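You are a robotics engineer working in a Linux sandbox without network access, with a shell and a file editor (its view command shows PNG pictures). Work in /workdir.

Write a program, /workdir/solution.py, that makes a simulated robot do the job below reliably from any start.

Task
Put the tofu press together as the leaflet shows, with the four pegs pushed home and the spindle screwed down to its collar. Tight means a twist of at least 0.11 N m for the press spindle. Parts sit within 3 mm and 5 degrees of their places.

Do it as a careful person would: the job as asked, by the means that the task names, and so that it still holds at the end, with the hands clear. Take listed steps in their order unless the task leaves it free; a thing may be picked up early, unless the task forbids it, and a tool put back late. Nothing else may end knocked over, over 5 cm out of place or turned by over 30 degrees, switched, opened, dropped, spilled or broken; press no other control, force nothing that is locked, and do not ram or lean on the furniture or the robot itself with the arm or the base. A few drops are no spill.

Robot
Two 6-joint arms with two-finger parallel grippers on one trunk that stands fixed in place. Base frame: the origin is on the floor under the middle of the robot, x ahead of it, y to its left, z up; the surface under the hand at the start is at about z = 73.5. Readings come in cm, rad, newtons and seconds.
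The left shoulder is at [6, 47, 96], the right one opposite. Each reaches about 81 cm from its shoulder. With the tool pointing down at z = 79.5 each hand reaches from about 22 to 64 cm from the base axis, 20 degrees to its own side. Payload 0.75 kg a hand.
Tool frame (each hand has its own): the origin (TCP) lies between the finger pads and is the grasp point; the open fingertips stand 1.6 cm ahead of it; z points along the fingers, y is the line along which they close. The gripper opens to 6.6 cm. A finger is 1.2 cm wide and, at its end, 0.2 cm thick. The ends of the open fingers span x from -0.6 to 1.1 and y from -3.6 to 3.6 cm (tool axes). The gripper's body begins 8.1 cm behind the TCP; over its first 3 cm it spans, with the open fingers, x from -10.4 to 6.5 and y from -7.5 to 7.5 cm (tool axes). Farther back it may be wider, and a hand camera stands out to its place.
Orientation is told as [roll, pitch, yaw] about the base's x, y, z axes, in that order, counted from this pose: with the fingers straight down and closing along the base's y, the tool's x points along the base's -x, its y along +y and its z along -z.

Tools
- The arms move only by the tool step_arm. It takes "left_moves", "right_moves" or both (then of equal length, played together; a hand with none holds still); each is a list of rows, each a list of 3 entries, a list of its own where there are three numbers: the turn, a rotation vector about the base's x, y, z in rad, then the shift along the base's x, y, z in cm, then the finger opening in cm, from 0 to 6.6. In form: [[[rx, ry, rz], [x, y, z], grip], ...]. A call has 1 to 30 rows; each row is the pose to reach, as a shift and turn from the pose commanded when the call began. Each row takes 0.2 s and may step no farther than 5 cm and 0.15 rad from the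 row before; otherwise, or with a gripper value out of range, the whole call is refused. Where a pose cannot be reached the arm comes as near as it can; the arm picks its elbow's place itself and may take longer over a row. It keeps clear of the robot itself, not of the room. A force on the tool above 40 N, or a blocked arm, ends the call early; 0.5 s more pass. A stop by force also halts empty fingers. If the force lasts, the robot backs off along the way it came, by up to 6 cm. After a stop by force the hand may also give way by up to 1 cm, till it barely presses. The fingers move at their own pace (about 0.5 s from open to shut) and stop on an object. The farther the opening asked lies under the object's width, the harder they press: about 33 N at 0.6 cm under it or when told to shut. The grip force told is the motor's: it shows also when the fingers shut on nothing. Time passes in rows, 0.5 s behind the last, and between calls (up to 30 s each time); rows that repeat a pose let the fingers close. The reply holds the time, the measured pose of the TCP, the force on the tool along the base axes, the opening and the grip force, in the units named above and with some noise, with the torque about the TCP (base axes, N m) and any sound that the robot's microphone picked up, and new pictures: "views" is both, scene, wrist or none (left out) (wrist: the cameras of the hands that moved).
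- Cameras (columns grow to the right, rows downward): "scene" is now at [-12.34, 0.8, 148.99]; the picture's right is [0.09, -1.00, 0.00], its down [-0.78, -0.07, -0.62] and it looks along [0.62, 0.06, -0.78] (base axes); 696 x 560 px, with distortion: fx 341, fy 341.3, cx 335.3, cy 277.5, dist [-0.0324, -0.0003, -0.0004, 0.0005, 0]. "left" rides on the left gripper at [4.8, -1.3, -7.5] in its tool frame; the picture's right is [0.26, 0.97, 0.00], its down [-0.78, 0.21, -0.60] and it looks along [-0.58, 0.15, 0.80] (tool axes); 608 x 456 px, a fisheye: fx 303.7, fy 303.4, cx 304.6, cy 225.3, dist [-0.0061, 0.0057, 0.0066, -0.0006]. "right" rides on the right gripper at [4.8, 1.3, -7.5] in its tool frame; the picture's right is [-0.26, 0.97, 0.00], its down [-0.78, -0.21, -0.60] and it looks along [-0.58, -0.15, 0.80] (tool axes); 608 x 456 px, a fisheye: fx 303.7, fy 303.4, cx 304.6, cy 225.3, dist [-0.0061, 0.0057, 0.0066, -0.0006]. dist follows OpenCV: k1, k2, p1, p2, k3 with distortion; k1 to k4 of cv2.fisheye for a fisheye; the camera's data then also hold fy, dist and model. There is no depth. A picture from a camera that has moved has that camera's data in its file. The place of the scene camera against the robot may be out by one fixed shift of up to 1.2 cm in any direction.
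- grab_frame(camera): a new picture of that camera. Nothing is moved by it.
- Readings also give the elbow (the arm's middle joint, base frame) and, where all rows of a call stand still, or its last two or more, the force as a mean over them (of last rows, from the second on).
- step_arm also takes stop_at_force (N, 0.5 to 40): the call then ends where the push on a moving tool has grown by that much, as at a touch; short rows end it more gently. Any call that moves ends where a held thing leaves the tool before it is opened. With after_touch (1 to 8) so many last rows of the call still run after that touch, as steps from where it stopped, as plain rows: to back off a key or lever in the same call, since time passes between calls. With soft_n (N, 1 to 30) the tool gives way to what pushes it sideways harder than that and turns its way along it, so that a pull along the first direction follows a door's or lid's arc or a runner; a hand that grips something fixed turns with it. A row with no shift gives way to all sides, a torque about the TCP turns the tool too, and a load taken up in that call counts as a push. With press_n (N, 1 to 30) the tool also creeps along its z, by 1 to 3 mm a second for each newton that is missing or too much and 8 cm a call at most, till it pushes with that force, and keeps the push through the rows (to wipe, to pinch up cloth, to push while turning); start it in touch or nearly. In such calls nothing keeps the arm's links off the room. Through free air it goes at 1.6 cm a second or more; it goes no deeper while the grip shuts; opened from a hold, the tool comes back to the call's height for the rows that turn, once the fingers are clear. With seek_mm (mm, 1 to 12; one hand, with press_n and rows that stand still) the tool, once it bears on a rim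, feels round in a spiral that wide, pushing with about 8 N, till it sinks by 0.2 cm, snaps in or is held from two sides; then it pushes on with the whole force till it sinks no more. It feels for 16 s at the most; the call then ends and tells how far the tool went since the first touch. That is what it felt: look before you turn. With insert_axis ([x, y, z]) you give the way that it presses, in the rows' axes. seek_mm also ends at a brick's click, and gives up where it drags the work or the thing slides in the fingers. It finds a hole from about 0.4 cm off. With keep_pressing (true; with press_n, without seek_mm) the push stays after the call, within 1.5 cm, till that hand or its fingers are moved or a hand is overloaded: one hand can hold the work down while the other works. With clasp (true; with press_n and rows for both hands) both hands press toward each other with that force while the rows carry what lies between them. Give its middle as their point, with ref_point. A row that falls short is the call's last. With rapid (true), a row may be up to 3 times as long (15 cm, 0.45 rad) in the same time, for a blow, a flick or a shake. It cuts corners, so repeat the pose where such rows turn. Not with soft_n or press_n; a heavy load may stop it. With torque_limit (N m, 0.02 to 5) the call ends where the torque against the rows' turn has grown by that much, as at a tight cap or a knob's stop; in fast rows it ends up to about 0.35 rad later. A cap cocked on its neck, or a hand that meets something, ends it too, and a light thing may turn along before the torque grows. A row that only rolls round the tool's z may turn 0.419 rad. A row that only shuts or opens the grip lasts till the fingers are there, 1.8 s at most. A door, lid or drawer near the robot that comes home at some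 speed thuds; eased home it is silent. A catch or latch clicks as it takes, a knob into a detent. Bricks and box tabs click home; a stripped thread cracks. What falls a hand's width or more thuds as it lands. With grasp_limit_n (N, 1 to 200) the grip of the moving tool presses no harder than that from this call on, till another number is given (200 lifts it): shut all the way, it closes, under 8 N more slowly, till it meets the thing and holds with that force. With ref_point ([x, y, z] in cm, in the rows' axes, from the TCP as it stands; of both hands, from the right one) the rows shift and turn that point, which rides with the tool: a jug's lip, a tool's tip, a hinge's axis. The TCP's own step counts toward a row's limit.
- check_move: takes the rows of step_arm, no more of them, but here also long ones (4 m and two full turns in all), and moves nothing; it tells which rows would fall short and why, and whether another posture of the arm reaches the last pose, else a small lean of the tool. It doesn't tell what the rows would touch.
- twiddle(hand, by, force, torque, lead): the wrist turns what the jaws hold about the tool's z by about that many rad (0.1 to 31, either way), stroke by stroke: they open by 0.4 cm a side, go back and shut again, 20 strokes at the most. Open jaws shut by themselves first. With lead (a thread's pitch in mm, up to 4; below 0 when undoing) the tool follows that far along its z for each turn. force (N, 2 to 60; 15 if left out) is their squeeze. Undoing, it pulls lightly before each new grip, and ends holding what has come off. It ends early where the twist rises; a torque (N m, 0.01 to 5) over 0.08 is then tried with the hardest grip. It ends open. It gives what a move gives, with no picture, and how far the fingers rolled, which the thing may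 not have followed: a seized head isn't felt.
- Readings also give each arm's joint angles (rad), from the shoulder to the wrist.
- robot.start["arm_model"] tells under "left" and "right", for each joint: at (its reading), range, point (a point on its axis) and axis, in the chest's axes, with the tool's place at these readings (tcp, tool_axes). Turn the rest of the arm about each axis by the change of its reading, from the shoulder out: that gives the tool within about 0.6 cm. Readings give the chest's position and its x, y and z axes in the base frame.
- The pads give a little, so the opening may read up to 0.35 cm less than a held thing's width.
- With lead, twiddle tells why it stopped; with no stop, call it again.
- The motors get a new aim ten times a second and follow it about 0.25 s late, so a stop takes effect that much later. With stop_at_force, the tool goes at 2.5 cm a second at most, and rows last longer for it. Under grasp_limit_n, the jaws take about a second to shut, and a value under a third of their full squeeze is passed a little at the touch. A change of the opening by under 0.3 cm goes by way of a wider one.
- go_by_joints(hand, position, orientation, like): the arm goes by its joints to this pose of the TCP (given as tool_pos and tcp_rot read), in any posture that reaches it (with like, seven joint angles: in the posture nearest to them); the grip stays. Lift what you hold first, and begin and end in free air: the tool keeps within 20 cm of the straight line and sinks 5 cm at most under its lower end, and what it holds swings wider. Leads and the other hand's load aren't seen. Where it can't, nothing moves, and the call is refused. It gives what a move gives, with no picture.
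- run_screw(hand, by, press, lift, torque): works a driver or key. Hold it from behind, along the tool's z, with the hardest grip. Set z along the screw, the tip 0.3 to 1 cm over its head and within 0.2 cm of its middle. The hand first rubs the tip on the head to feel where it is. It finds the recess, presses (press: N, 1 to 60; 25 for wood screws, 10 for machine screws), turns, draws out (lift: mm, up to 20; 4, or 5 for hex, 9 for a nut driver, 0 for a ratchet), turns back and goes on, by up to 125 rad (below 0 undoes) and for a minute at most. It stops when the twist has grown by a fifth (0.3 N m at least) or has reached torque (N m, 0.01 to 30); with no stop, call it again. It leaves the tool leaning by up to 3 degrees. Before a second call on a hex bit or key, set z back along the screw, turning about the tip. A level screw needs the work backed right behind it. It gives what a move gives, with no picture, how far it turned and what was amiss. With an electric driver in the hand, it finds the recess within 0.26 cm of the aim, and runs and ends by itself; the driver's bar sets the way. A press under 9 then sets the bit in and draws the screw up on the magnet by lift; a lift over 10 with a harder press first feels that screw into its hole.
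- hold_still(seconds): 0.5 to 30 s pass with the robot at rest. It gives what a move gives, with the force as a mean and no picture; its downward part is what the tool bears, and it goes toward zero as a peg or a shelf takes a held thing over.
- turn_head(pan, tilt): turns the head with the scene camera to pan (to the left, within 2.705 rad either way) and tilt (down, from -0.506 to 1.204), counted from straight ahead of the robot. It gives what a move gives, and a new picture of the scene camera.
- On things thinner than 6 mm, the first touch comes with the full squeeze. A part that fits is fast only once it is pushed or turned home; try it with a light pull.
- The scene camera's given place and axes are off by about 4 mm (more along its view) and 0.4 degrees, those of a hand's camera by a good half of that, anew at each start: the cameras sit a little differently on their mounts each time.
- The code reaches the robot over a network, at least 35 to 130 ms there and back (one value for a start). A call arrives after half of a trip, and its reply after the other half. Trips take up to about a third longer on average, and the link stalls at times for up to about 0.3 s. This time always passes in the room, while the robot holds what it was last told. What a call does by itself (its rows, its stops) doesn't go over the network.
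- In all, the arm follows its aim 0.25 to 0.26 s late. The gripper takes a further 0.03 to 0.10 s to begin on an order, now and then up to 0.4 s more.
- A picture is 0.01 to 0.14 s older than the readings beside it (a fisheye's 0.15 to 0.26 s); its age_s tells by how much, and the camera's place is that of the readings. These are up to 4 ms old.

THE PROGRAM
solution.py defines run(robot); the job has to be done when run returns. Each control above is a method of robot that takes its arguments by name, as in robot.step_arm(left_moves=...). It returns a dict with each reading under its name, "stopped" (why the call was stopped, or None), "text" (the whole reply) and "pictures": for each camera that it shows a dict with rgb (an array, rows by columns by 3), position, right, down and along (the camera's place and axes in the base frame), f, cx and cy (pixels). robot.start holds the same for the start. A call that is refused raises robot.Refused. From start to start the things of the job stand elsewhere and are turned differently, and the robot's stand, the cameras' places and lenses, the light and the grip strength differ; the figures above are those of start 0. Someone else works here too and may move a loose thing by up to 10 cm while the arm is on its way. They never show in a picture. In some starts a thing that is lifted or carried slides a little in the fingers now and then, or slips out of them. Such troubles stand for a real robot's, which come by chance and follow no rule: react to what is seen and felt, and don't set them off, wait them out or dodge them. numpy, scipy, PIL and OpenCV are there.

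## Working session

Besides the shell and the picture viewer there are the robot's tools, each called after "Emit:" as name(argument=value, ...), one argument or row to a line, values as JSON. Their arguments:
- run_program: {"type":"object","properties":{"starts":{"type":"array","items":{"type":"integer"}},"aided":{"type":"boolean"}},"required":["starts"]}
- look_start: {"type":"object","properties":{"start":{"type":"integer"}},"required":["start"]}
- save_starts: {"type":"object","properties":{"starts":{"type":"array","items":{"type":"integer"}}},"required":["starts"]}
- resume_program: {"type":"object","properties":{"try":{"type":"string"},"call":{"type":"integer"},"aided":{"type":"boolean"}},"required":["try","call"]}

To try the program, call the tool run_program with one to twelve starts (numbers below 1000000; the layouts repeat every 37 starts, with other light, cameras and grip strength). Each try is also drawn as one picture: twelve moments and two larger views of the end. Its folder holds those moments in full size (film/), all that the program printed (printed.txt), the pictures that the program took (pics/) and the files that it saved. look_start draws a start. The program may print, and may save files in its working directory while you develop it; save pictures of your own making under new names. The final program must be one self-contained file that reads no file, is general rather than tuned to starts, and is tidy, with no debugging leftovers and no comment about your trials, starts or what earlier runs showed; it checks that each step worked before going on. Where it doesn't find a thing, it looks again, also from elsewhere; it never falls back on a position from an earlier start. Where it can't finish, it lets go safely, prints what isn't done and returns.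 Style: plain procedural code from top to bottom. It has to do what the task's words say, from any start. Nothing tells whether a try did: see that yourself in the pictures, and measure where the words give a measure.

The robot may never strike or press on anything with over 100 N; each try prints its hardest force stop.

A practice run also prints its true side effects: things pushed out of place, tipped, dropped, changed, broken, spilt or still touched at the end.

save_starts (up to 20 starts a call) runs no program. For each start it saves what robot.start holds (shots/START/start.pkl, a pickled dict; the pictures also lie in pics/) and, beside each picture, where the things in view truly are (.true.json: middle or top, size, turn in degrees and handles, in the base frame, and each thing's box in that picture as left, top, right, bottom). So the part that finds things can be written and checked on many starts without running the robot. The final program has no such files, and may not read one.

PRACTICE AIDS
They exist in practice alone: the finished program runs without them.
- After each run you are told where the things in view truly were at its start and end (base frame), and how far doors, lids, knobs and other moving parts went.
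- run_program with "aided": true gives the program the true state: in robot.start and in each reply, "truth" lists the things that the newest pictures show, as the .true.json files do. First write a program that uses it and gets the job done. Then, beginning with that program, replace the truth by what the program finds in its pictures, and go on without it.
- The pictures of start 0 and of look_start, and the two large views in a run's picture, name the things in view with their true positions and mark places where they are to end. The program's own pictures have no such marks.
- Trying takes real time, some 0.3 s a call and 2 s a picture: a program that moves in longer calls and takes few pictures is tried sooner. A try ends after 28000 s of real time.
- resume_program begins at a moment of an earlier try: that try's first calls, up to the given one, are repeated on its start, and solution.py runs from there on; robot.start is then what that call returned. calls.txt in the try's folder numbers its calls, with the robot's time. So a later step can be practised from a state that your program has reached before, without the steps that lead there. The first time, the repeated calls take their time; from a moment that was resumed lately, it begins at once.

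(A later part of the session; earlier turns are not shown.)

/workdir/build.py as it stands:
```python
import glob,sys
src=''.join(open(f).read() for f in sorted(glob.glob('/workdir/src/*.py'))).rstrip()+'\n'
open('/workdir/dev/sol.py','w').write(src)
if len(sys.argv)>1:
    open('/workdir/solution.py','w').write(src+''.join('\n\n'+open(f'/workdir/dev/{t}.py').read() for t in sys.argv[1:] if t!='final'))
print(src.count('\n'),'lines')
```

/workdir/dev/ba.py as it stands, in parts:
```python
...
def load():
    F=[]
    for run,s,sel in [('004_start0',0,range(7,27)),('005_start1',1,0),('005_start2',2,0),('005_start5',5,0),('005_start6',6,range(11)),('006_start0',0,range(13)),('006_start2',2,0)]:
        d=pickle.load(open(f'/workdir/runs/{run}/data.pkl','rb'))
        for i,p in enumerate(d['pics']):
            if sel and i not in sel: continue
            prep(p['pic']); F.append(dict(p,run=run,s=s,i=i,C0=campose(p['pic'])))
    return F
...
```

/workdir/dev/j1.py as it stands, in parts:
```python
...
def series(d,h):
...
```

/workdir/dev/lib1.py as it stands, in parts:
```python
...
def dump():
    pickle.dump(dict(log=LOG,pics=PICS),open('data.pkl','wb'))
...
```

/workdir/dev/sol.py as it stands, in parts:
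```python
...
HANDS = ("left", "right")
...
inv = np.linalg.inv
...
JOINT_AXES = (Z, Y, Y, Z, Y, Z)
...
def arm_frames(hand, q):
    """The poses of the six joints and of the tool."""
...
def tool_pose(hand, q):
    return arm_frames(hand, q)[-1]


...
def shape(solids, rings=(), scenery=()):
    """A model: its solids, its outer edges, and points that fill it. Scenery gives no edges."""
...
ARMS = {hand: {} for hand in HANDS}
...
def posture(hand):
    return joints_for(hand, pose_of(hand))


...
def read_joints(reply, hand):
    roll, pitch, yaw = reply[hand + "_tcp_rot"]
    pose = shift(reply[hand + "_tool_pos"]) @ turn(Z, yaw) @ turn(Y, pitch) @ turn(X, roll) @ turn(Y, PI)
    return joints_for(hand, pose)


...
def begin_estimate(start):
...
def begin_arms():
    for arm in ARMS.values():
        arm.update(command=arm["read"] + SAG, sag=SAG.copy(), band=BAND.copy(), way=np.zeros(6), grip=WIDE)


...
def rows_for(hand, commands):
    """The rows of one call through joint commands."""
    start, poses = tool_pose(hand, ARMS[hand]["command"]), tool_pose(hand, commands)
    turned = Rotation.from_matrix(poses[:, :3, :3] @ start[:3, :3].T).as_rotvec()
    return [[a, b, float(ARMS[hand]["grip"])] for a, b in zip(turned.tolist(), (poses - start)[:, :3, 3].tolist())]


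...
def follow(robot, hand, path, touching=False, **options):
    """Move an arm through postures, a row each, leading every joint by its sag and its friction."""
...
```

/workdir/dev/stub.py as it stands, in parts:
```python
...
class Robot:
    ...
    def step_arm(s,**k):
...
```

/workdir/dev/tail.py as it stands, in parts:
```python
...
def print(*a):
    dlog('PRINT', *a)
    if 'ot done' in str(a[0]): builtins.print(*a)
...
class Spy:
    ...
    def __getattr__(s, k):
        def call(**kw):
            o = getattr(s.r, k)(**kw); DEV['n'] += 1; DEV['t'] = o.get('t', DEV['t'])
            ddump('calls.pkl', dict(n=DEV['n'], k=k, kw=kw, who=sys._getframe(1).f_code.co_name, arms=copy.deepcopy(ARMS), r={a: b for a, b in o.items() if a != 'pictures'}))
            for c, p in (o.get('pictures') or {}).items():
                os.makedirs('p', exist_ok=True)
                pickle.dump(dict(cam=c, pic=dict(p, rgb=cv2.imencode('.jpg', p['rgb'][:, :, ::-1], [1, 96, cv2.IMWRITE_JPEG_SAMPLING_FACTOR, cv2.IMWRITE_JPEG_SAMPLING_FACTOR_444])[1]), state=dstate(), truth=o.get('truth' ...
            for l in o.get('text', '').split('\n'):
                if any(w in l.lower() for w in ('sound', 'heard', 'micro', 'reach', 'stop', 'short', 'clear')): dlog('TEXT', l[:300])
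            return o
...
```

```bash
cd /workdir/dev && sed -i '/matplotlib/d' j1.py && python j1.py
```

```text
46 foll dc [   4.2   18.5  -19.6] dq [   3.2   11.6  -10.6] e [   3.5   -3.2  -24.2   14.5    1.6  -11.5] tau [  -1.8    1.5   -1.1]
47 foll dc [  -9.4    5.1   -9.4] dq [   0.4    7.4  -12.7] e [  -6.3   -5.5  -20.9   15.8    3.4  -10.0] tau [  -1.8    0.9   -0.7]
48 foll dc [  -0.7  -25.3   12.9] dq [  -0.5    0.1    1.2] e [  -6.5  -31.0   -9.1   21.9    3.7  -19.6] tau [  -0.5   -3.0   -1.5]
49 foll dc [  -0.3   -0.9   -0.2] dq [  -0.6   -0.2   -4.9] e [  -6.2  -31.7   -4.5   32.8    1.6  -20.8] tau [   1.2   -2.3   -0.4]
50 rest dc [  -0.0    0.0   -0.0] dq [  -0.5    0.3   -0.7] e [  -5.7  -32.0   -3.8   29.7    0.2  -19.6] tau [   1.3   -2.5   -0.3]
53 foll dc [   9.5   -2.6    7.6] dq [   1.2    0.7    8.3] e [   2.6  -35.3   -4.5   29.0    4.7  -21.7] tau [   3.5   -2.6    0.7]
54 foll dc [  -9.5   -3.0    0.6] dq [  -0.5   -1.1    6.4] e [  -6.4  -37.2  -10.3   16.7    5.8  -13.6] tau [   3.2   -3.1    0.7]
55 foll dc [   0.0   -2.1  -16.7] dq [  -0.6   -3.1  -14.3] e [  -5.8  -36.2  -12.6   22.6    0.5  -13.7] tau [  -0.3   -3.4   -2.3]
56 foll dc [   9.6   25.3   16.4] dq [   0.2    2.3    7.2] e [   3.6  -13.2   -3.4   21.9    2.2  -19.8] tau [   1.7    0.8    1.2]
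57 rest dc [   0.0    0.0   -0.0] dq [   0.1   -0.3    1.2] e [   3.5  -13.0   -4.6   21.0    2.7  -18.5] tau [   1.0    1.1    1.2]
60 foll dc [   0.9  -25.1  -11.3] dq [   0.6    0.1   -0.7] e [   3.8  -38.1  -15.3   19.7    2.3   -9.0] tau [   1.3   -4.6   -2.3]
61 foll dc [   0.2   -0.7   -1.3] dq [   0.6   -2.8   -6.4] e [   3.4  -36.0  -10.1   27.4   -1.8  -11.8] tau [   0.1   -3.2   -2.4]
62 foll dc [  -0.3   26.2   14.2] dq [   0.3    1.9   13.7] e [   2.9  -11.7   -9.6   16.2    0.7  -10.6] tau [   0.8    1.0    1.2]
63 foll dc [  -9.8    0.1  -15.1] dq [  -0.7   -0.2   -2.6] e [  -6.2  -11.3  -22.1   16.4    3.4   -7.6] tau [  -2.1   -0.8   -2.2]
64 rest dc [   0.0    0.0   -0.0] dq [  -0.1    0.3   -1.2] e [  -6.1  -11.6  -20.9   17.3    2.9   -8.8] tau [  -2.2    0.0   -1.6]
67 foll dc [  -0.2  -27.1   10.9] dq [   0.0    1.3   -5.0] e [  -6.4  -39.9   -5.0   24.5   -1.9  -23.6] tau [   1.4   -3.2   -0.9]
68 foll dc [  -0.1   -3.1    4.9] dq [  -0.0   -2.4   -1.2] e [  -6.5  -40.6    1.1   29.8    2.4  -30.6] tau [   2.7   -3.8    0.1]
69 foll dc [  -0.1   -1.2    5.8] dq [  -0.1   -2.5   10.4] e [  -6.5  -39.3   -3.5   22.6    6.8  -19.0] tau [   2.1   -2.8    0.4]
70 foll dc [  -0.1   26.7  -14.3] dq [  -0.3   -0.1   -0.8] e [  -6.3  -12.5  -17.0   16.5    6.2   -9.9] tau [   1.3    0.9    1.3]
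71 rest dc [  -0.0   -0.0    0.0] dq [  -0.2    1.4   -3.0] e [  -6.1  -13.9  -14.0   19.2    4.2  -13.2] tau [  -0.0   -0.4    0.5]
74 foll dc [   9.7    7.8   -5.4] dq [   1.3   -3.2    8.0] e [   2.3   -2.8  -27.4   10.2   10.3   -3.4] tau [  -1.3    1.1   -0.5]
75 foll dc [  -0.0    3.9    2.4] dq [   0.4    5.3   -3.0] e [   1.8   -4.2  -22.0   20.6    1.4  -12.1] tau [  -2.3   -0.0   -2.1]
76 foll dc [  -9.3    4.0    2.2] dq [  -1.8    7.9  -10.4] e [  -5.6   -8.1   -9.4   21.8   -3.7  -14.3] tau [  -1.1    1.1   -0.3]
77 rest dc [   0.0    0.0    0.0] dq [   0.3   -1.2    2.8] e [  -5.9   -6.9  -12.2   20.8   -1.0  -13.4] tau [  -2.0    1.5   -0.1]
80 rest dc [   0.0    0.0    0.0] dq [   0.0   -0.5    1.7] e [  -5.9   -6.4  -13.8   18.3    0.4  -11.5] tau [  -1.5    1.2   -0.2]
83 foll dc [   9.9  -39.7   -4.2] dq [  -0.6  -11.4   -1.5] e [   4.6  -34.7  -16.5   19.7   -0.1  -10.6] tau [   0.9   -4.4   -1.4]
84 foll dc [   1.3   28.3    0.0] dq [   1.3    8.1  -18.9] e [   4.6  -14.5    2.4   33.1   -6.2  -25.6] tau [  -1.9    0.5   -1.5]
85 foll dc [   0.2  -26.8   27.4] dq [   0.6   -3.6   32.3] e [   4.2  -37.7   -2.6   21.7    2.2  -20.2] tau [   3.6   -2.8    0.9]
86 foll dc [  -0.3   -0.2  -19.0] dq [   0.8   -3.2  -11.3] e [   3.1  -34.8  -10.3   25.1    0.0  -22.3] tau [  -0.3   -3.7   -2.7]
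87 rest dc [   0.0    0.0   -0.0] dq [  -0.1   -0.7   -0.1] e [   3.2  -34.1  -10.2   24.7    0.1  -20.8] tau [  -0.4   -3.2   -2.3]
90 foll dc [ -10.4   28.2  -10.8] dq [  -2.1   -0.8   -0.6] e [  -5.1   -5.1  -20.5   17.1   -0.1   -8.7] tau [  -2.0    0.9   -0.9]
91 foll dc [  10.4    5.1   -8.4] dq [   2.2    2.4   -4.5] e [   3.1   -2.4  -24.4   16.3    2.6   -3.8] tau [  -1.5    1.4   -0.7]
92 foll dc [  -9.8    3.3   -4.9] dq [  -0.9    9.7  -12.7] e [  -5.9   -8.9  -16.6   19.2    0.8  -11.6] tau [  -2.9    1.0   -1.4]
93 foll dc [  -0.1  -30.3   14.2] dq [  -0.4   -0.2    3.4] e [  -5.6  -39.0   -5.9   23.9    2.0  -17.9] tau [   3.3   -3.4    0.4]
94 rest dc [   0.0   -0.0    0.0] dq [   0.0    0.0    0.0] e [  -5.6  -39.0   -5.9   23.9    2.0  -17.9] tau [   2.7   -2.6    0.8]
97 foll dc [  -0.1   32.7    2.3] dq [  -1.2    3.8    2.5] e [  -4.4  -10.1   -6.1   24.8   -2.0  -21.4] tau [  -2.2    1.9   -0.2]
98 foll dc [   9.1    3.8    2.5] dq [   0.7   -0.7    9.2] e [   4.0   -5.6  -12.7   18.3    5.2  -14.8] tau [   0.2    1.7    0.9]
99 rest dc [   0.0   -0.0    0.0] dq [  -0.3    2.3   -3.8] e [   4.2   -7.8   -8.9   19.2    2.4  -16.3] tau [   0.2    2.2    1.2]
109 foll dc [ -10.5  -90.6    0.8] dq [  -1.6  -58.4    3.2] e [  -6.3  -33.5  -22.7   19.1    5.5   -5.6] tau [   1.2   -4.1   -1.5]
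110 foll dc [  -0.6   29.6   -5.0] dq [  -0.7   -0.5    1.0] e [  -6.2   -3.4  -28.7    8.1    9.4    1.5] tau [  -2.1    1.6   -0.1]
111 foll dc [  -0.1    4.0   -5.8] dq [  -0.4    3.2   -8.4] e [  -5.9   -2.6  -26.1   16.2    2.3   -2.9] tau [  -3.2    0.6   -1.7]
112 foll dc [   0.2    1.4   10.8] dq [   0.1    2.8    1.4] e [  -5.8   -4.1  -16.7   20.1    6.2  -15.1] tau [   0.6    1.1    1.2]
113 rest dc [   0.0    0.0    0.0] dq [  -0.1   -0.1    1.3] e [  -5.6   -3.9  -17.9   19.0    6.5  -13.5] tau [   0.1    2.0    1.8]
116 foll dc [   9.8    2.0  -19.8] dq [   1.4    1.5  -13.3] e [   2.8   -3.3  -24.4   22.9    4.0  -15.7] tau [  -1.7    0.5   -1.5]
117 foll dc [  -9.7    0.4   10.9] dq [  -0.6    5.3   -2.7] e [  -6.4   -8.2  -10.7   30.2   -4.8  -28.4] tau [  -2.7    1.7   -0.7]
118 foll dc [  -0.2  -31.4    4.0] dq [  -0.6    1.4    1.2] e [  -6.0  -41.1   -7.9   23.3    0.9  -16.4] tau [   2.6   -3.3   -0.3]
119 foll dc [   0.2   -5.0    3.0] dq [   0.4   -6.0    7.4] e [  -6.2  -40.1  -12.2   13.3    0.7   -3.7] tau [  -0.2   -4.2   -2.2]
120 rest dc [   0.0    0.0    0.0] dq [   0.1   -0.9    0.8] e [  -6.4  -39.2  -13.0   13.8    1.9   -3.9] tau [   0.6   -4.2   -2.3]
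123 foll dc [   0.2   -3.2    2.3] dq [  -0.3   -1.9   -3.2] e [  -5.9  -40.4   -7.5    8.9    3.6   -1.3] tau [   2.4   -4.0   -0.3]
124 foll dc [   0.2   -0.3    3.2] dq [  -0.3   -7.5   12.5] e [  -5.4  -33.3  -16.8   15.1    4.2   -5.8] tau [  -0.9   -3.8   -2.8]
125 foll dc [   9.6   35.2  -17.6] dq [   2.8    8.3  -16.3] e [   1.3   -6.4  -18.2   27.6    5.1  -20.2] tau [  -2.4    0.7   -1.4]
126 foll dc [ -10.3  -30.0   14.5] dq [  -2.5   -4.4    7.2] e [  -6.5  -31.9  -10.9   27.1    0.5  -19.2] tau [  -1.6   -3.0   -2.5]
127 rest dc [   0.0   -0.0    0.0] dq [  -0.6    2.0   -5.0] e [  -5.9  -33.9   -5.9   29.5   -3.0  -21.9] tau [  -0.8   -2.1   -1.9]
```

```bash
cd /workdir && sed -i "s/if any(w in l.lower() for w in ('sound', 'heard', 'micro', 'reach', 'stop', 'short', 'clear')): dlog/if 'stops so far' not in l and any(w in l.lower() for w in ('sound', 'heard', 'micro', 'reach', 'stop', 'short', 'clear')): dlog/" dev/tail.py && grep -c "stops so far" dev/tail.py && cat > dev/exp1.py <<'E'
def run(robot):
    import pickle,time
    begin_estimate(robot.start); begin_arms()
    Q={'left':np.array([-0.75,0.45,0.85,0.4,1.2,0.3]),'right':np.array([0.5,-0.1,1.6,-0.4,1.2,0.3])}
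    for h in HANDS: follow(robot,h,[posture(h)-[0,.2,0,0,0,0],Q[h]])
    out=[]
    def go(tag,d,rows=1,rep=0,**kw):
        mv={};c={}
        for h in HANDS:
            cs=ARMS[h]['command']+np.outer(np.r_[np.arange(1,rows+1)/rows,np.ones(rep)],d); mv[h+'_moves']=rows_for(h,cs); ARMS[h]['command']=cs[-1]
            if not np.any(d): mv[h+'_moves']=[[[0,0,0],[0,0,0],6.6]]*len(cs)
        t=time.time(); r=robot.hold_still(seconds=.5) if tag=='hold' else robot.step_arm(**mv,**kw)
        out.append((tag,{h:ARMS[h]['command'].copy() for h in HANDS},{k:v for k,v in r.items() if k!='pictures'},time.time()-t)); pickle.dump(out,open('exp.pkl','wb'))
    d=np.array([1,-1,1,1,1,1])*1e-3; z=d*0
    s=1
    for tag,kw in (('creep1',{}),('creep1r',dict(rep=2)),('creep4',dict(rows=4)),('stopf',dict(stop_at_force=40)),('torq',dict(torque_limit=5)),('soft',dict(soft_n=30))):
        go('pre',s*40*d,3)
        for k in range(12): go(tag,s*8*d,**kw)
        if tag=='creep1':
            for k in range(2): go('hold',z)
            for k in range(6): go('rest',z)
            for k in range(6): go('tiny',d*.05)
        s=-s
    for k in range(12): go('big',(-1)**k*50*d)
    for k in range(12): go('big4',(-1)**k*50*d,4)
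E
python build.py exp1
```

```text
1
1605 lines
```

Emit:
run_program(
  starts=[2],
)

```text
start 2: the program ran to its end; ended at 122 s after 118 calls; force stops 0; side effects: none; picture: runs/008_start2/film.png
truly, at the start (base frame, cm): press bed middle [48.0, 2.5, 77.5], turned -90.0 degrees; long mould side middle [46.0, 43.5, 78.0], turned 0.0 degrees; short mould side middle [46.0, 34.5, 78.0], turned 0.0 degrees; drain slat middle [45.0, -18.5, 75.5], turned -90.0 degrees; press upright middle [32.2, -37.9, 83.5], turned 172.0 degrees; long mould side middle [46.0, 39.0, 78.0], turned 0.0 degrees; short mould side middle [46.0, 30.0, 78.0], turned 0.0 degrees; drain slat middle [65.5, -39.0, 75.5], turned -4.0 degrees; press upright middle [67.1, -22.3, 83.5], turned -173.0 degrees; locking peg middle [34.7, -17.5, 76.4], turned -90.0 degrees; locking peg middle [34.7, -22.5, 76.4], turned -90.0 degrees; locking peg middle [34.7, -27.5, 76.4], turned -90.0 degrees; locking peg middle [34.7, -32.5, 76.4], turned -90.0 degrees; press lid middle [33.8, 2.5, 77.3], turned -90.0 degrees; round pressure block middle [37.5, -37.6, 76.7], turned -28.0 degrees; press beam middle [46.0, 23.0, 75.8], turned 0.0 degrees
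truly, at the end (base frame, cm): press bed middle [48.0, 2.5, 77.5], turned -90.0 degrees; long mould side middle [46.0, 43.5, 78.0], turned 0.0 degrees; short mould side middle [46.0, 34.5, 78.0], turned 0.0 degrees; drain slat middle [45.0, -18.5, 75.5], turned -90.0 degrees; press upright middle [32.2, -37.9, 83.5], turned 172.0 degrees; long mould side middle [46.0, 39.0, 78.0], turned 0.0 degrees; short mould side middle [46.0, 30.0, 78.0], turned 0.0 degrees; drain slat middle [65.5, -39.0, 75.5], turned -4.0 degrees; press upright middle [67.1, -22.3, 83.5], turned -173.0 degrees; locking peg middle [34.7, -17.5, 76.4], turned -90.0 degrees; locking peg middle [34.7, -22.5, 76.4], turned -90.0 degrees; locking peg middle [34.7, -27.5, 76.4], turned -90.0 degrees; locking peg middle [34.7, -32.5, 76.4], turned -90.0 degrees; press lid middle [33.8, 2.5, 77.3], turned -90.0 degrees; round pressure block middle [37.5, -37.6, 76.7], turned -28.0 degrees; press beam middle [46.0, 23.0, 75.8], turned 0.0 degrees
```

```bash
cd /workdir/dev && cat > j2.py <<'E'
from dv import *
import glob
o=pickle.load(open(sorted(glob.glob('/workdir/runs/*/exp.pkl'))[-1],'rb'))
np.set_printoptions(linewidth=200,formatter={'float':lambda x:f'{x:5.1f}'})
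last=None
for tag,c,r,t in o:
    print(f'{tag:7s}',f"{r['t']:6.1f} {t:.1f}",*[(c[h]-read_joints(r,h))*1e3 for h in HANDS],r['stopped'] or '')
E
python j2.py
```

```text
pre        7.2 2.7 [  3.6 -39.1  20.4  12.0 -15.2  -5.5] [  8.3 -22.0  10.2  -7.4  -5.8  15.1] 
creep1     8.1 1.6 [  1.9 -36.2  17.0  18.8 -15.1  -6.1] [  2.2 -19.4   4.8   0.2  -4.5   6.1] 
creep1     8.8 1.6 [  4.0 -38.2  17.5  15.5 -13.7  -5.8] [  9.1 -20.0   9.1  -9.6  -3.5  13.7] 
creep1     9.6 1.2 [  1.9 -40.6  21.3  19.7 -23.8 -12.7] [  8.1 -21.9  10.4  -7.7  -6.8  15.2] 
creep1    10.4 1.6 [  2.4 -34.4  13.8  16.7 -12.0  -7.4] [  8.1 -19.3   8.3 -10.0  -4.7  14.5] 
creep1    11.2 1.4 [  2.6 -32.9  11.7  17.5  -9.4  -3.0] [  6.1 -15.9   2.3  -4.3   2.6  13.1] 
creep1    12.0 2.3 [ -0.6 -37.8  18.9  22.2 -14.7  -9.3] [  8.6 -17.4   7.4  -5.0  -3.1  18.2] 
creep1    12.8 1.3 [  0.5 -34.9  16.2  16.9  -9.2  -8.3] [  5.7 -15.1   3.9  -5.6  -2.0  14.5] 
creep1    13.6 1.7 [  1.0 -37.4  21.1  19.5 -16.0 -11.5] [  7.4 -17.1   4.5  -4.4  -1.0  17.1] 
creep1    14.3 1.6 [  0.4 -31.8  10.9  18.5 -11.4 -10.4] [  3.7 -17.6   5.2  -0.5  -2.4   7.7] 
creep1    15.1 1.5 [  1.8 -38.8  18.6  16.3 -15.9 -11.9] [  4.2 -16.1   4.3   0.4  -3.1  10.5] 
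creep1    15.9 1.9 [  1.2 -31.8  11.8  16.8  -9.3 -11.4] [  3.7 -17.4   6.4   2.0  -4.7  10.2] 
creep1    16.7 1.4 [  1.1 -31.1  11.1  18.2 -10.1 -10.8] [  8.1 -13.9   1.6  -6.0   0.5  14.9] 
hold      17.8 2.4 [  0.9 -30.2   9.8  15.9  -9.3  -9.5] [  7.6 -14.4   2.1  -6.5  -2.9  13.2] 
hold      18.9 1.4 [ -0.4 -30.7  10.5  16.5  -8.9 -10.7] [  8.4 -13.3   0.1  -7.3  -1.3  15.7] 
rest      19.7 1.3 [ -0.6 -30.4  10.1  16.6  -8.7 -10.8] [  8.2 -13.1  -0.1  -7.2  -1.4  15.5] 
rest      20.5 1.6 [ -0.4 -31.5  12.4  16.0 -11.2 -12.4] [  8.2 -13.1  -0.1  -7.2  -1.4  15.5] 
rest      21.3 1.6 [ -0.5 -30.9  11.4  16.0 -10.8 -12.3] [  8.0 -12.8  -0.7  -7.1  -1.1  15.2] 
rest      22.0 1.4 [ -0.6 -30.6  11.0  16.0 -10.6 -12.4] [  7.8 -12.5  -1.0  -7.1  -1.2  15.0] 
rest      22.8 2.6 [ -0.8 -30.5  11.2  16.1 -10.8 -12.7] [  7.8 -12.5  -1.0  -7.1  -1.2  15.0] 
rest      23.6 2.1 [ -0.1 -31.6  13.2  16.0 -13.4 -11.1] [  7.6 -12.2  -1.2  -7.0  -1.2  14.8] 
tiny      24.4 1.7 [ -0.2 -31.1  12.8  16.0 -13.3 -11.1] [  7.7 -12.3  -1.2  -6.9  -1.2  14.8] 
tiny      25.2 1.5 [ -0.6 -31.1  13.2  16.4 -13.3 -11.6] [  7.5 -12.1  -1.4  -6.8  -1.2  14.7] 
tiny      26.0 1.6 [ -0.6 -30.7  12.8  16.4 -13.3 -11.7] [  6.7 -12.7  -0.8  -6.5  -1.3  13.9] 
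tiny      26.8 1.3 [ -0.6 -30.7  12.8  16.5 -13.3 -11.6] [  6.7 -12.7  -1.1  -6.4  -1.0  13.8] 
tiny      27.6 1.4 [ -0.6 -30.2  12.4  16.6 -13.3 -11.7] [  6.6 -12.5  -1.3  -6.3  -1.0  13.7] 
tiny      28.4 1.8 [ -1.0 -28.7  10.8  16.8 -12.8 -11.9] [  6.6 -12.6  -1.2  -6.3  -0.9  13.7] 
pre       29.6 1.7 [ -7.0 -17.5  13.8  14.1 -25.3 -22.3] [ -3.0  -1.1  -8.5 -10.3 -12.5   2.7] 
creep1r   30.8 2.7 [ -7.2  -9.9   6.7  11.6 -13.3 -13.2] [  0.6  -1.1 -11.5 -13.7  -5.5   3.0] 
creep1r   32.0 2.9 [ -7.7 -12.2   2.2  10.2 -15.1 -15.7] [ -2.5  -3.9  -7.5  -7.8  -7.4   0.3] 
creep1r   33.1 1.9 [ -8.8 -11.7   2.8  13.4 -19.1 -15.7] [ -0.8  -0.0 -12.6 -10.6  -0.1  -0.7] 
creep1r   34.4 3.3 [ -9.6  -9.4  -2.4  17.0 -12.1 -17.0] [ -0.0  -5.0  -5.6 -14.4  -9.6   1.1] 
creep1r   35.5 2.3 [ -6.7 -14.0   4.3  11.1 -21.4 -19.7] [  0.9  -3.9  -8.6 -15.3  -6.2  10.8] 
creep1r   36.7 2.2 [ -7.5 -13.6   6.0  15.7 -20.7 -21.2] [ -1.1  -6.2  -4.0 -13.3  -9.9  10.2] 
creep1r   37.9 1.7 [ -8.6 -13.1   6.4  16.9 -21.9 -22.6] [  0.8   0.2 -11.6 -17.7  -5.6   7.0] 
creep1r   39.1 2.3 [ -5.8 -15.4   8.1  15.0 -26.0 -19.2] [  2.2  -3.3  -8.0 -17.2  -6.0   7.1] 
creep1r   40.3 2.7 [ -4.4  -9.0  -1.1   7.6 -11.7 -13.1] [ -1.3  -3.7  -8.5 -12.8  -7.1   3.7] 
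creep1r   41.5 2.7 [ -6.6 -11.4  -0.7  11.8 -19.1 -14.6] [ -1.4  -2.8  -8.3 -12.8  -8.0   4.1] 
creep1r   42.6 1.8 [ -4.5 -15.6   7.2  13.0 -17.7 -15.2] [ -1.5  -5.4  -4.6 -12.6 -11.2   3.1] 
creep1r   43.8 2.1 [ -5.4 -10.5  -1.9  10.1 -12.9 -13.8] [  0.9  -4.2  -6.9 -16.4  -7.5  11.2] 
pre       45.1 1.9 [  3.3 -37.1  14.6  13.6 -16.0  -7.5] [  5.5 -18.9   4.9  -1.3  -1.8   9.1] 
creep4    46.5 2.8 [  3.6 -34.0   9.0  15.1  -9.8  -3.9] [  4.9 -18.2   2.7  -1.5  -0.7   5.9] 
creep4    47.9 2.8 [  1.9 -32.0   5.5  15.4  -4.5  -4.4] [  6.7 -20.0   7.3  -5.6  -6.0   7.8] 
creep4    49.3 1.8 [  1.4 -38.8  17.3  16.9 -18.3  -9.9] [  3.8 -19.0   5.2  -0.2  -0.6   5.4] 
creep4    50.7 2.4 [  2.1 -37.3  17.7  19.8 -13.9  -8.0] [  7.0 -20.3   7.7  -3.8  -6.6   9.8] 
creep4    52.1 3.6 [  3.7 -37.0  16.5  12.3 -11.3  -6.9] [  6.4 -21.6   9.0  -4.0 -10.8  10.4] 
creep4    53.5 2.5 [  3.4 -35.7  16.6  13.0 -15.4  -5.5] [  8.4 -16.1   5.0  -6.1  -0.4  11.5] 
creep4    54.9 2.7 [  2.9 -30.3   7.1  15.4  -6.8  -5.8] [  5.1 -15.7   3.0  -2.7  -1.0   8.2] 
creep4    56.3 3.1 [  3.2 -37.2  16.3  17.6 -19.1  -7.2] [  6.1 -18.7   5.0  -2.3   0.4   8.6] 
creep4    57.6 3.3 [  4.0 -35.5  16.8  16.6 -12.8  -9.6] [  5.6 -18.3   5.0  -2.2  -0.4   8.9] 
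creep4    59.0 2.7 [  3.4 -34.9  17.5  18.0 -15.2  -9.1] [  5.7 -18.3   7.5  -9.1  -5.6  11.6] 
creep4    60.4 2.6 [  1.0 -33.6  11.0  16.0 -14.1 -12.1] [  8.1 -16.5   6.4  -5.1  -3.1  13.6] 
creep4    61.8 2.4 [  1.7 -34.7  18.6  18.9 -12.2  -8.8] [  8.2 -15.6   3.3  -3.5  -1.5  12.8] 
pre       63.0 2.8 [ -5.6 -13.4   4.7  10.7 -18.9 -16.9] [ -2.3   0.2 -14.8  -8.2  -4.7  -2.8] 
stopf     63.9 1.6 [ -6.2 -16.9  10.4  12.3 -16.1 -17.0] [ -0.2  -0.2 -12.8 -12.5  -2.8  -0.4] 
stopf     64.8 1.9 [ -8.3 -16.1  12.5  14.3 -23.0 -23.4] [ -2.6  -1.3 -11.1  -7.2  -4.3   6.7] 
stopf     65.7 2.3 [ -7.4 -12.2   4.0  14.0 -19.8 -18.0] [  0.9  -3.9  -5.9 -16.0  -9.1  10.2] 
stopf     66.6 2.2 [ -7.6 -13.7   6.1  14.3 -22.0 -17.2] [ -1.3  -1.4 -13.1  -8.3  -4.4   4.4] 
stopf     67.5 1.9 [ -8.4 -12.9   3.8  16.1 -21.8 -17.2] [ -0.3   0.4 -14.6 -13.0  -1.3   3.1] 
stopf     68.3 2.5 [ -5.3  -9.7  -2.0   9.9 -13.7 -14.3] [ -2.8  -1.9 -12.7  -7.2  -1.6   0.4] 
stopf     69.2 1.6 [ -7.6  -8.0  -6.1  10.2 -12.4 -13.5] [ -0.4  -4.0  -9.1 -12.0  -9.0   4.3] 
stopf     70.1 1.5 [ -5.4 -17.6  14.2   9.4 -21.6 -14.5] [ -2.5  -4.6  -9.3 -10.0 -10.0   0.6] 
stopf     71.0 1.8 [ -6.8 -10.6   5.3  10.8 -13.7 -11.9] [ -2.5  -5.2  -7.3  -8.8  -8.5   0.3] 
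stopf     71.9 1.8 [ -5.0 -16.2  10.6   8.7 -21.0 -14.6] [ -4.3  -4.2  -8.4  -6.1  -6.9  -0.8] 
stopf     72.8 1.8 [ -7.8 -17.2  11.7  15.2 -23.8 -18.2] [ -1.7  -4.3  -7.1 -10.7  -6.7  -0.1] 
stopf     73.7 2.7 [ -7.2 -11.1   4.0  14.2 -19.5 -16.3] [  0.4  -7.2  -4.6 -15.3 -11.2   4.0] 
pre       74.8 2.1 [  1.7 -35.0  12.8  17.4 -10.2 -11.4] [  9.4 -19.6   5.7  -7.1   0.4  12.7] 
torq      75.6 1.6 [  1.6 -31.1   2.6  18.3  -8.6 -11.0] [  4.9 -21.6   9.3  -2.6  -7.4   9.0] 
torq      76.4 1.5 [  1.8 -37.0  13.5  21.2 -13.4 -10.4] [  6.0 -20.2   8.3  -5.9  -4.1   9.7] 
torq      77.2 1.9 [  1.7 -36.8  16.9  19.7 -12.9 -12.8] [  6.0 -19.1   6.9  -5.1  -3.5  13.6] 
torq      78.0 1.4 [  2.6 -35.4  13.2  15.5  -6.6  -9.9] [  9.0 -18.2   5.5  -9.2  -1.4  16.1] 
torq      78.8 2.1 [  4.1 -39.2  19.1  13.5 -18.1  -5.1] [  8.6 -21.2   9.3  -7.2  -4.9  17.1] 
torq      79.6 0.9 [  5.2 -33.6   9.7  12.6 -10.0  -1.3] [  8.9 -16.9   5.5  -8.0  -0.8  15.4] 
torq      80.4 1.0 [  3.0 -38.7  16.2  18.8 -20.0 -10.1] [  6.7 -17.4   5.2  -4.5  -0.8  14.9] 
torq      81.2 1.5 [  2.7 -33.5  14.1  15.7 -13.5  -4.8] [  4.0 -19.5   4.9   0.2  -1.0  12.4] 
torq      81.9 1.7 [  5.5 -33.0  11.8  11.8  -9.9  -1.2] [ 10.0 -14.5   1.7  -5.1   1.6  17.4] 
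torq      82.7 1.9 [  4.8 -35.2  15.2  14.9 -12.3  -3.4] [  7.3 -17.0   5.3  -4.9  -2.5  15.1] 
torq      83.5 1.4 [  0.8 -38.5  20.1  20.8 -17.6 -11.4] [  6.4 -19.3   5.2   0.7  -1.2  14.1] 
torq      84.3 2.6 [  2.6 -31.7  11.3  16.4  -9.9  -6.8] [  9.9 -13.1   1.8  -6.6  -0.7  17.2] 
pre       85.5 2.8 [ -7.6 -14.1   7.2  17.0 -24.9 -22.0] [ -5.2  -1.2 -13.2  -7.2  -6.9   0.0] 
soft      86.3 1.8 [ -7.0 -11.5   2.5  13.0 -20.1 -17.5] [ -0.5   0.1 -15.5 -10.8  -1.8   1.0] 
soft      87.0 1.5 [ -4.5 -12.1   3.4  10.9 -23.8 -19.2] [ -3.4  -1.3 -14.7  -5.8  -4.7  -1.3] 
soft      87.8 1.6 [ -4.2  -9.4   1.8   7.1 -17.4 -14.8] [ -2.4  -0.9 -14.2  -9.3  -2.8  -2.5] 
soft      88.6 1.7 [ -5.1  -7.8  -2.3  10.4 -14.4 -11.5] [ -1.6  -6.1  -5.5 -12.9 -10.7   2.9] 
soft      89.4 1.9 [ -5.1 -11.0   0.1   9.1 -21.9 -15.9] [ -3.5  -3.8 -10.2  -9.3 -10.7   0.7] 
soft      90.2 1.6 [ -5.1 -11.8   2.7  10.5 -21.8 -17.0] [  1.7  -0.3 -12.6 -15.3  -3.3  10.0] 
soft      91.0 1.4 [ -6.0 -12.5   2.7  12.2 -23.3 -16.1] [ -2.9  -0.6 -14.0 -10.1  -5.0   2.9] 
soft      91.9 0.9 [ -5.0 -17.0  10.4  13.5 -25.2 -18.6] [ -3.6  -1.9 -12.4  -7.0  -6.7   1.2] 
soft      92.7 1.3 [ -7.3 -10.3   2.1  14.7 -19.3 -18.5] [ -1.7   0.2 -13.1 -14.1  -4.5   1.3] 
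soft      93.5 1.7 [ -6.2  -8.4  -4.8  12.9 -15.7 -16.7] [ -2.6  -0.3 -13.7 -12.3  -3.6   1.4] 
soft      94.2 1.6 [ -5.2  -8.2  -6.1   8.3 -16.4 -14.7] [ -3.1  -0.8 -12.5  -9.8  -5.4  -2.2] 
soft      95.0 2.8 [ -4.0  -8.3  -6.9   5.4 -14.1 -13.0] [ -1.6  -3.1 -11.3 -10.5  -5.6  -1.7] 
big       95.9 2.0 [  0.1 -29.7   2.8  12.1  -5.0  -1.9] [  8.5 -16.2   0.3  -6.5   4.5  12.2] 
big       96.7 2.1 [ -1.2 -11.2   0.5  11.7 -20.4 -16.2] [  1.6   0.5 -15.2 -13.2  -6.4   3.6] 
big       97.5 1.9 [ -1.3 -31.7   5.4  16.6  -3.5  -1.5] [  7.7 -16.0   3.4  -4.6  -0.3  17.5] 
big       98.3 1.8 [ -0.9  -6.1  -5.3  10.5 -17.3 -14.9] [  0.4   3.3 -17.6 -13.5  -7.9   0.3] 
big       99.1 1.8 [ -0.7 -34.1  12.2  15.3 -11.6  -5.4] [ 11.8 -14.3   4.3  -7.7  -0.3  25.5] 
big       99.9 1.6 [ -0.2  -9.6  -1.2  11.1 -24.5 -15.5] [  4.1  -1.0 -10.9 -17.6 -12.1   6.9] 
big      100.8 2.6 [ -0.4 -22.3 -11.1  12.8  -1.2  -1.0] [  6.9 -16.6   2.4  -3.4  -2.6  11.3] 
big      101.6 1.9 [ -2.3  -9.1  -3.6  10.0 -21.2 -15.9] [  3.2  -1.1 -11.8 -18.8 -10.0   9.6] 
big      102.4 2.0 [ -4.6 -31.0   7.8  18.5  -8.3  -8.2] [  7.8 -19.1   6.2  -7.5  -2.6  12.9] 
big      103.2 1.7 [ -3.3  -2.1 -20.4  11.6  -6.6 -16.5] [ -1.9  -0.5 -14.9 -16.1  -5.6   2.3] 
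big      104.2 2.2 [ -4.9 -27.1  -3.7  18.3  -2.3  -5.8] [  1.3 -15.3  -5.6  -2.6   1.8   5.9] 
big      105.0 1.8 [ -1.3   1.8 -27.2   5.9  -7.1 -12.2] [ -0.4   1.2 -16.6 -14.5  -3.4   6.8] 
big4     106.3 3.0 [  4.1 -32.5   8.0  13.5 -11.3  -3.6] [  8.6 -15.3   1.6  -7.7  -0.5  17.8] 
big4     107.7 3.4 [ -6.4  -7.6  -2.7  14.9 -21.7 -17.6] [ -1.8  -1.4 -12.9 -10.4  -5.8   1.8] 
big4     109.3 2.8 [  3.9 -33.9  10.6  15.2 -12.4  -2.1] [ 11.2 -16.7   5.0  -9.4  -2.3  17.7] 
big4     110.7 2.7 [ -3.8 -12.5   1.7   9.2 -22.1 -15.4] [ -1.4  -4.3 -11.5 -12.5  -7.1   5.2] 
big4     112.2 2.8 [  0.5 -36.7  15.2  18.2 -14.0 -11.7] [  8.8 -20.4   6.2  -9.9  -2.7  17.4] 
big4     113.6 3.7 [ -5.3  -9.4  -3.1  11.9 -19.4 -15.0] [ -2.5  -2.1 -12.4 -11.1  -7.3  -0.8] 
big4     115.2 2.1 [  2.3 -33.9  11.6  15.6 -14.2  -5.0] [  7.4 -19.1   5.0  -4.7  -2.8  14.1] 
big4     116.6 1.8 [ -5.5 -11.3  -0.8  11.1 -19.4 -15.0] [ -1.8   0.2 -14.9 -13.6  -4.9   1.2] 
big4     117.9 2.9 [  4.5 -36.4  15.0  14.7 -13.5  -6.4] [  9.5 -19.0   5.1  -7.8  -3.8  16.6] 
big4     119.4 3.2 [ -6.6 -10.3  -3.0  14.3 -14.7 -15.0] [  1.6   0.1 -13.5 -19.8  -3.4  11.2] 
big4     120.8 4.1 [  3.3 -31.6   5.9  16.3  -5.4  -3.1] [  7.6 -21.1   8.4  -6.2  -2.8  14.1] 
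big4     122.3 3.3 [ -5.4 -11.7   0.6  12.7 -19.9 -18.6] [  3.3  -2.2 -10.4 -14.1  -5.9  11.8] 
```

```bash
cd /workdir/dev && cat > j3.py <<'E'
from dv import *
import glob
o=pickle.load(open(sorted(glob.glob('/workdir/runs/*/exp.pkl'))[-1],'rb'))
np.set_printoptions(linewidth=200,formatter={'float':lambda x:f'{x:5.2f}'})
def tau(h,r):
    q=read_joints(r,h);fr=arm_frames(h,q);F=np.array(r[h+'_force']);M=np.array(r[h+'_ft_torque'])
    return np.array([f[:3,ax]@(np.cross((fr[6][:3,3]-f[:3,3])/100,F)+M) for f,ax in zip(fr,JOINT_AXES)])
for tag in ['creep1','creep1r','creep4','stopf','torq','soft','rest','tiny']:
  for h in HANDS:
    E=[];TT=[]
    for t,c,r,_ in o:
        if t==tag:
            A,B=tool_pose(h,c[h]),tool_pose(h,read_joints(r,h)); E.append(np.r_[(B-A)[:3,3]*10,Rotation.from_matrix(B[:3,:3]@A[:3,:3].T).as_rotvec()*1e3]);TT.append(tau(h,r))
    E=np.array(E);x=np.c_[np.ones(len(E)),np.arange(len(E))];R=E-x@np.linalg.lstsq(x,E,rcond=None)[0]
    print(f'{tag:8s}',h[0],'sd',R.std(0,ddof=2),'tau',np.mean(TT,0),np.std(TT,0))
for t,c,r,_ in o[9:27]: print(f'{t:8s}',*[tau(h,r) for h in HANDS])
print(o[20][2]['text'])
E
python j3.py
```

```text
creep1   l sd [ 0.44  0.41  0.78  3.02  3.43  0.84] tau [-1.59 -0.08 -2.78 -0.17 -2.85 -0.12] [ 0.33  0.86  1.24  0.18  0.83  0.02]
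creep1   r sd [ 0.37  0.29  0.34  2.62  1.96  2.02] tau [ 0.11 -0.15 -2.65 -0.51 -1.84 -0.12] [ 0.17  0.16  0.32  0.10  0.19  0.02]
creep1r  l sd [ 0.27  0.63  1.07  3.25  4.55  1.64] tau [ 1.42  0.92  2.94  0.09  2.62  0.11] [ 0.45  0.91  1.23  0.14  0.83  0.03]
creep1r  r sd [ 0.38  0.24  0.26  2.32  2.20  2.84] tau [-0.15  0.82  3.05  0.60  1.81  0.13] [ 0.17  0.13  0.27  0.09  0.22  0.03]
creep4   l sd [ 0.38  0.62  0.78  2.78  3.40  1.59] tau [-1.62 -0.37 -3.21 -0.06 -3.10 -0.08] [ 0.41  0.60  1.03  0.14  0.73  0.04]
creep4   r sd [ 0.39  0.50  0.34  1.96  3.26  0.81] tau [ 0.09 -0.15 -2.46 -0.45 -1.71 -0.10] [ 0.22  0.17  0.33  0.14  0.19  0.03]
stopf    l sd [ 0.51  0.69  0.88  2.16  3.67  1.20] tau [ 1.04  0.58  2.22  0.10  2.04  0.12] [ 0.48  0.74  1.64  0.17  1.31  0.02]
stopf    r sd [ 0.24  0.25  0.43  2.70  3.04  2.15] tau [-0.14  0.68  2.75  0.54  1.68  0.11] [ 0.18  0.26  0.57  0.11  0.31  0.05]
torq     l sd [ 0.45  0.52  0.91  1.78  4.31  2.32] tau [-1.68 -0.01 -2.79 -0.20 -2.88 -0.12] [ 0.34  0.61  1.09  0.16  0.79  0.02]
torq     r sd [ 0.34  0.39  0.25  2.59  1.30  1.40] tau [ 0.18 -0.14 -2.62 -0.48 -1.82 -0.13] [ 0.19  0.22  0.40  0.09  0.24  0.02]
soft     l sd [ 0.25  0.43  0.69  2.50  3.14  1.10] tau [ 1.21  1.14  3.35 -0.01  2.92  0.13] [ 0.34  0.49  0.69  0.13  0.49  0.02]
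soft     r sd [ 0.32  0.32  0.25  2.48  1.99  2.29] tau [-0.14  0.79  3.00  0.60  1.80  0.12] [ 0.19  0.25  0.27  0.13  0.14  0.04]
rest     l sd [ 0.06  0.10  0.03  0.70  0.33  0.62] tau [-1.44 -0.13 -2.69 -0.05 -2.66 -0.06] [ 0.08  0.24  0.29  0.04  0.20  0.01]
rest     r sd [ 0.03  0.00  0.03  0.00  0.00  0.00] tau [-0.02  0.11 -1.39 -0.33 -1.09 -0.09] [ 0.24  0.13  0.20  0.12  0.15  0.02]
tiny     l sd [ 0.09  0.11  0.05  0.00  0.00  0.00] tau [-0.92 -0.10 -1.94 -0.01 -1.95 -0.04] [ 0.15  0.14  0.18  0.05  0.17  0.03]
tiny     r sd [ 0.03  0.10  0.03  0.00  0.00  0.00] tau [ 0.04  0.17 -1.16 -0.26 -0.94 -0.08] [ 0.15  0.14  0.20  0.08  0.13  0.02]
creep1   [-1.41  1.57 -0.54 -0.50 -1.48 -0.10] [ 0.23 -0.01 -2.69 -0.41 -1.98 -0.07]
creep1   [-1.73  0.43 -2.07 -0.35 -2.41 -0.12] [ 0.03 -0.13 -2.44 -0.47 -1.70 -0.10]
creep1   [-1.47 -0.44 -3.58  0.06 -3.38 -0.14] [ 0.14 -0.22 -2.77 -0.45 -1.88 -0.12]
creep1   [-2.00 -0.57 -3.43 -0.10 -3.14 -0.12] [-0.12  0.16 -1.91 -0.47 -1.49 -0.13]
hold     [-1.56 -0.71 -3.53  0.11 -3.19 -0.07] [-0.18  0.19 -1.62 -0.50 -1.29 -0.11]
hold     [-1.80  0.12 -2.88 -0.14 -3.00 -0.05] [-0.03  0.13 -1.91 -0.40 -1.48 -0.08]
rest     [-1.41  0.03 -2.83 -0.02 -2.87 -0.07] [-0.07  0.28 -1.43 -0.38 -1.22 -0.13]
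rest     [-1.49 -0.56 -3.19  0.03 -2.93 -0.07] [-0.01  0.02 -1.50 -0.35 -1.11 -0.08]
rest     [-1.60 -0.16 -2.79 -0.06 -2.76 -0.06] [ 0.43  0.14 -1.56 -0.09 -1.23 -0.07]
rest     [-1.44 -0.18 -2.54 -0.08 -2.49 -0.06] [-0.05 -0.05 -1.61 -0.37 -1.16 -0.09]
rest     [-1.34  0.25 -2.35 -0.08 -2.52 -0.06] [-0.05  0.28 -1.16 -0.30 -1.00 -0.08]
rest     [-1.37 -0.12 -2.43 -0.06 -2.42 -0.06] [-0.39  0.00 -1.07 -0.50 -0.79 -0.09]
tiny     [-1.09  0.03 -2.23 -0.04 -2.28 -0.10] [ 0.05  0.00 -1.39 -0.29 -0.99 -0.07]
tiny     [-0.94 -0.16 -1.86 -0.02 -1.85 -0.01] [ 0.03  0.24 -1.36 -0.29 -1.13 -0.08]
tiny     [-0.90 -0.04 -1.82 -0.03 -1.87 -0.03] [ 0.20  0.07 -1.10 -0.19 -0.87 -0.11]
tiny     [-0.64  0.11 -1.72  0.01 -1.82 -0.05] [-0.23  0.35 -1.21 -0.40 -1.08 -0.06]
tiny     [-0.87 -0.28 -2.14  0.08 -2.06 -0.03] [-0.04  0.31 -0.79 -0.24 -0.75 -0.09]
tiny     [-1.06 -0.25 -1.89 -0.07 -1.83 -0.03] [ 0.22  0.04 -1.10 -0.14 -0.85 -0.10]
t: 23.6
left_tool_pos: [55.44, 24.35, 114.68]
left_tcp_rot: [0.689, -0.183, -1.118]
left_force: [9.0, -6.9, 4.1]
left_mean force: [9.15, -6.51, 3.93]
left_ft_torque: [-0.09, 0.01, 0.0]
left_grip_width: 6.61
left_gripper_force: 0.1
left_joint angles: [0.609, 0.347, 0.0, 0.963, -0.522, 1.344, -0.454]
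left_elbow: [19.01, 37.88, 122.18]
right_tool_pos: [36.95, -30.87, 110.52]
right_tcp_rot: [-0.122, -0.389, 0.253]
right_force: [3.9, 0.5, 1.3]
right_mean force: [4.3, 1.91, 1.36]
right_ft_torque: [-0.05, -0.1, 0.08]
right_grip_width: 6.61
right_gripper_force: 0.2
right_joint angles: [0.625, -0.244, 0.0, 1.738, -0.26, 1.335, 0.417]
right_elbow: [4.79, -47.9, 126.51]
left joints allow a turn about the tool's z of: [2.443, -3.491]
right joints allow a turn about the tool's z of: [2.618, -3.491]
chest position: [-0.0, -0.0, 96.01]
chest axes: [[1.0, 0.0, 0.0], [0.0, 1.0, 0.0], [0.0, 0.0, 1.0]]
head pan, tilt: [-0.059, 0.942]
```

```bash
cd /workdir/dev && cat > j4.py <<'E'
from j1 import *
np.set_printoptions(linewidth=200,formatter={'float':lambda x:f'{x:6.1f}'})
def jac(h,q):
    fr=arm_frames(h,q);ax=np.array([f[:3,a] for f,a in zip(fr,JOINT_AXES)])
    return np.hstack([np.cross(ax,[fr[6][:3,3]-f[:3,3] for f in fr[:6]]),ax]).T
def grav(h,q):
    fr=arm_frames(h,q);P=[fr[2][:3,3],fr[3][:3,3],fr[6][:3,3]]
    return np.array([[np.cross(f[:3,a],p-f[:3,3])[2]*(j<(2,3,6)[k]) for k,p in enumerate(P)] for j,(f,a) in enumerate(zip(fr,JOINT_AXES))])/30
if __name__=='__main__':
 for d in ['007_start2','007_start0','007_start7','007_start10']:
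  for h in HANDS:
    A=[];b=[];J=[];seg=0
    for r in series(d,h):
        if r['stop']: seg+=1;continue
        if r['who']!='follow' or len(r['cs'])<5: continue
        cs=r['cs'];dl=cs[-1]-cs[-3];d2=cs[-3]-cs[-5]
        G=grav(h,r['q']);Ji=inv(jac(h,r['q']))
        for j in range(6):
            if abs(dl[j])>.003 and dl[j]*d2[j]>0 and abs(r['q'][j]-r['q0'][j])>.02:
                a=np.zeros(6+6+2+6*8);a[j]=np.sign(dl[j])
                if j==1:a[6:9]=G[1];a[12]=np.sign(dl[j])*(-G[1,1]-1.3)
                if j==2:a[9:11]=G[2,1:];a[13]=np.sign(dl[j])*(-G[2,2]-1)
                if j==4:a[11]=G[4,2]
                a[14+6*seg:20+6*seg]=Ji[j]*[100,100,100,1,1,1]
                A.append(a);b.append(1e3*(cs[-1]-r['q'])[j]);J.append(j)
    A,b,J=np.array(A),np.array(b),np.array(J);w=np.ones(len(b))
    for _ in range(5):
        x=np.linalg.solve((A.T*w)@A+np.eye(A.shape[1])*.02,(A.T*w)@b);res=b-A@x;w=1/(1+(res/8)**2)
    print(d[4:],h[0],len(b),seg,'band',x[:6],'g',x[6:12],'bl',x[12:14],'\n    off',x[14:20],'res',np.array([1.48*np.median(abs(res[J==j])) for j in range(6)]))
E
python j4.py
```

```text
start2 l 103 0 band [   2.3   10.9    5.5    4.0    2.4    5.2] g [  14.1    3.3    3.3    8.6   -5.0   14.6] bl [   5.6   -9.9] 
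    off [  -0.1   -1.4   -1.8   -8.3   -6.0   -0.0] res [   2.5    3.6    3.5    8.0   10.4    4.0]
start2 r 158 0 band [   4.7   10.4    8.4    6.4    4.2    2.3] g [   2.3    1.6    9.2    6.2    3.1   13.1] bl [  10.5    5.6] 
    off [   0.8    0.4   -2.8   -1.3   -1.5    1.1] res [   1.9    2.3    5.7    8.3    7.9    6.3]
start0 l 139 0 band [   2.6   10.6   10.0    1.2   -1.2    1.4] g [  -2.5   32.9  -21.3  -24.8   38.1   37.3] bl [  15.9   15.0] 
    off [  -1.7    0.2   -1.4    7.4   -7.6   -1.7] res [   3.9    7.0    7.2   20.6   15.6   14.3]
start0 r 167 2 band [   5.3   11.7    5.7    3.0    1.4    5.7] g [   5.2   19.9   -3.5    1.8    5.4   21.9] bl [   8.8   -7.0] 
    off [   2.0    1.4   -4.7   -1.4   -3.7    0.4] res [   1.9    4.4    4.9    5.6   12.3    7.7]
start7 l 102 0 band [   2.0   11.5   15.7    5.7    0.6    6.2] g [  11.9   -5.0    9.6  -11.7   26.2   37.0] bl [  12.5   44.6] 
    off [  -1.4   -0.8   -0.2    0.5   -2.0   -3.9] res [   5.9    5.6   12.2   14.3   14.0   10.2]
start7 r 176 3 band [   3.7    9.5    8.9    6.8    1.9    4.7] g [   8.6  -21.4   22.6   24.5   -8.5   11.5] bl [  10.1   -1.2] 
    off [  -1.5    0.1   -0.4    0.5   -6.7    6.1] res [   6.7    4.5    5.9   12.6    7.9   14.0]
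start10 l 117 0 band [   6.5   12.4    6.0   -0.8   12.4    2.3] g [  18.6   -0.4    4.4    7.4    2.9  -38.1] bl [   3.0  -13.9] 
    off [   1.9   -0.9   -0.6   -5.3  -12.8    1.0] res [   4.9    6.6    6.4    9.8    7.2   11.5]
start10 r 129 3 band [   3.6   10.6    6.3    2.5   -4.1    5.4] g [   7.7   16.2   -6.5   -9.2    9.0   28.7] bl [   6.9   25.8] 
    off [   0.1    1.9   -2.1   -1.0   -3.0    2.7] res [   6.2    5.2    6.0    8.4   13.6   11.0]
```

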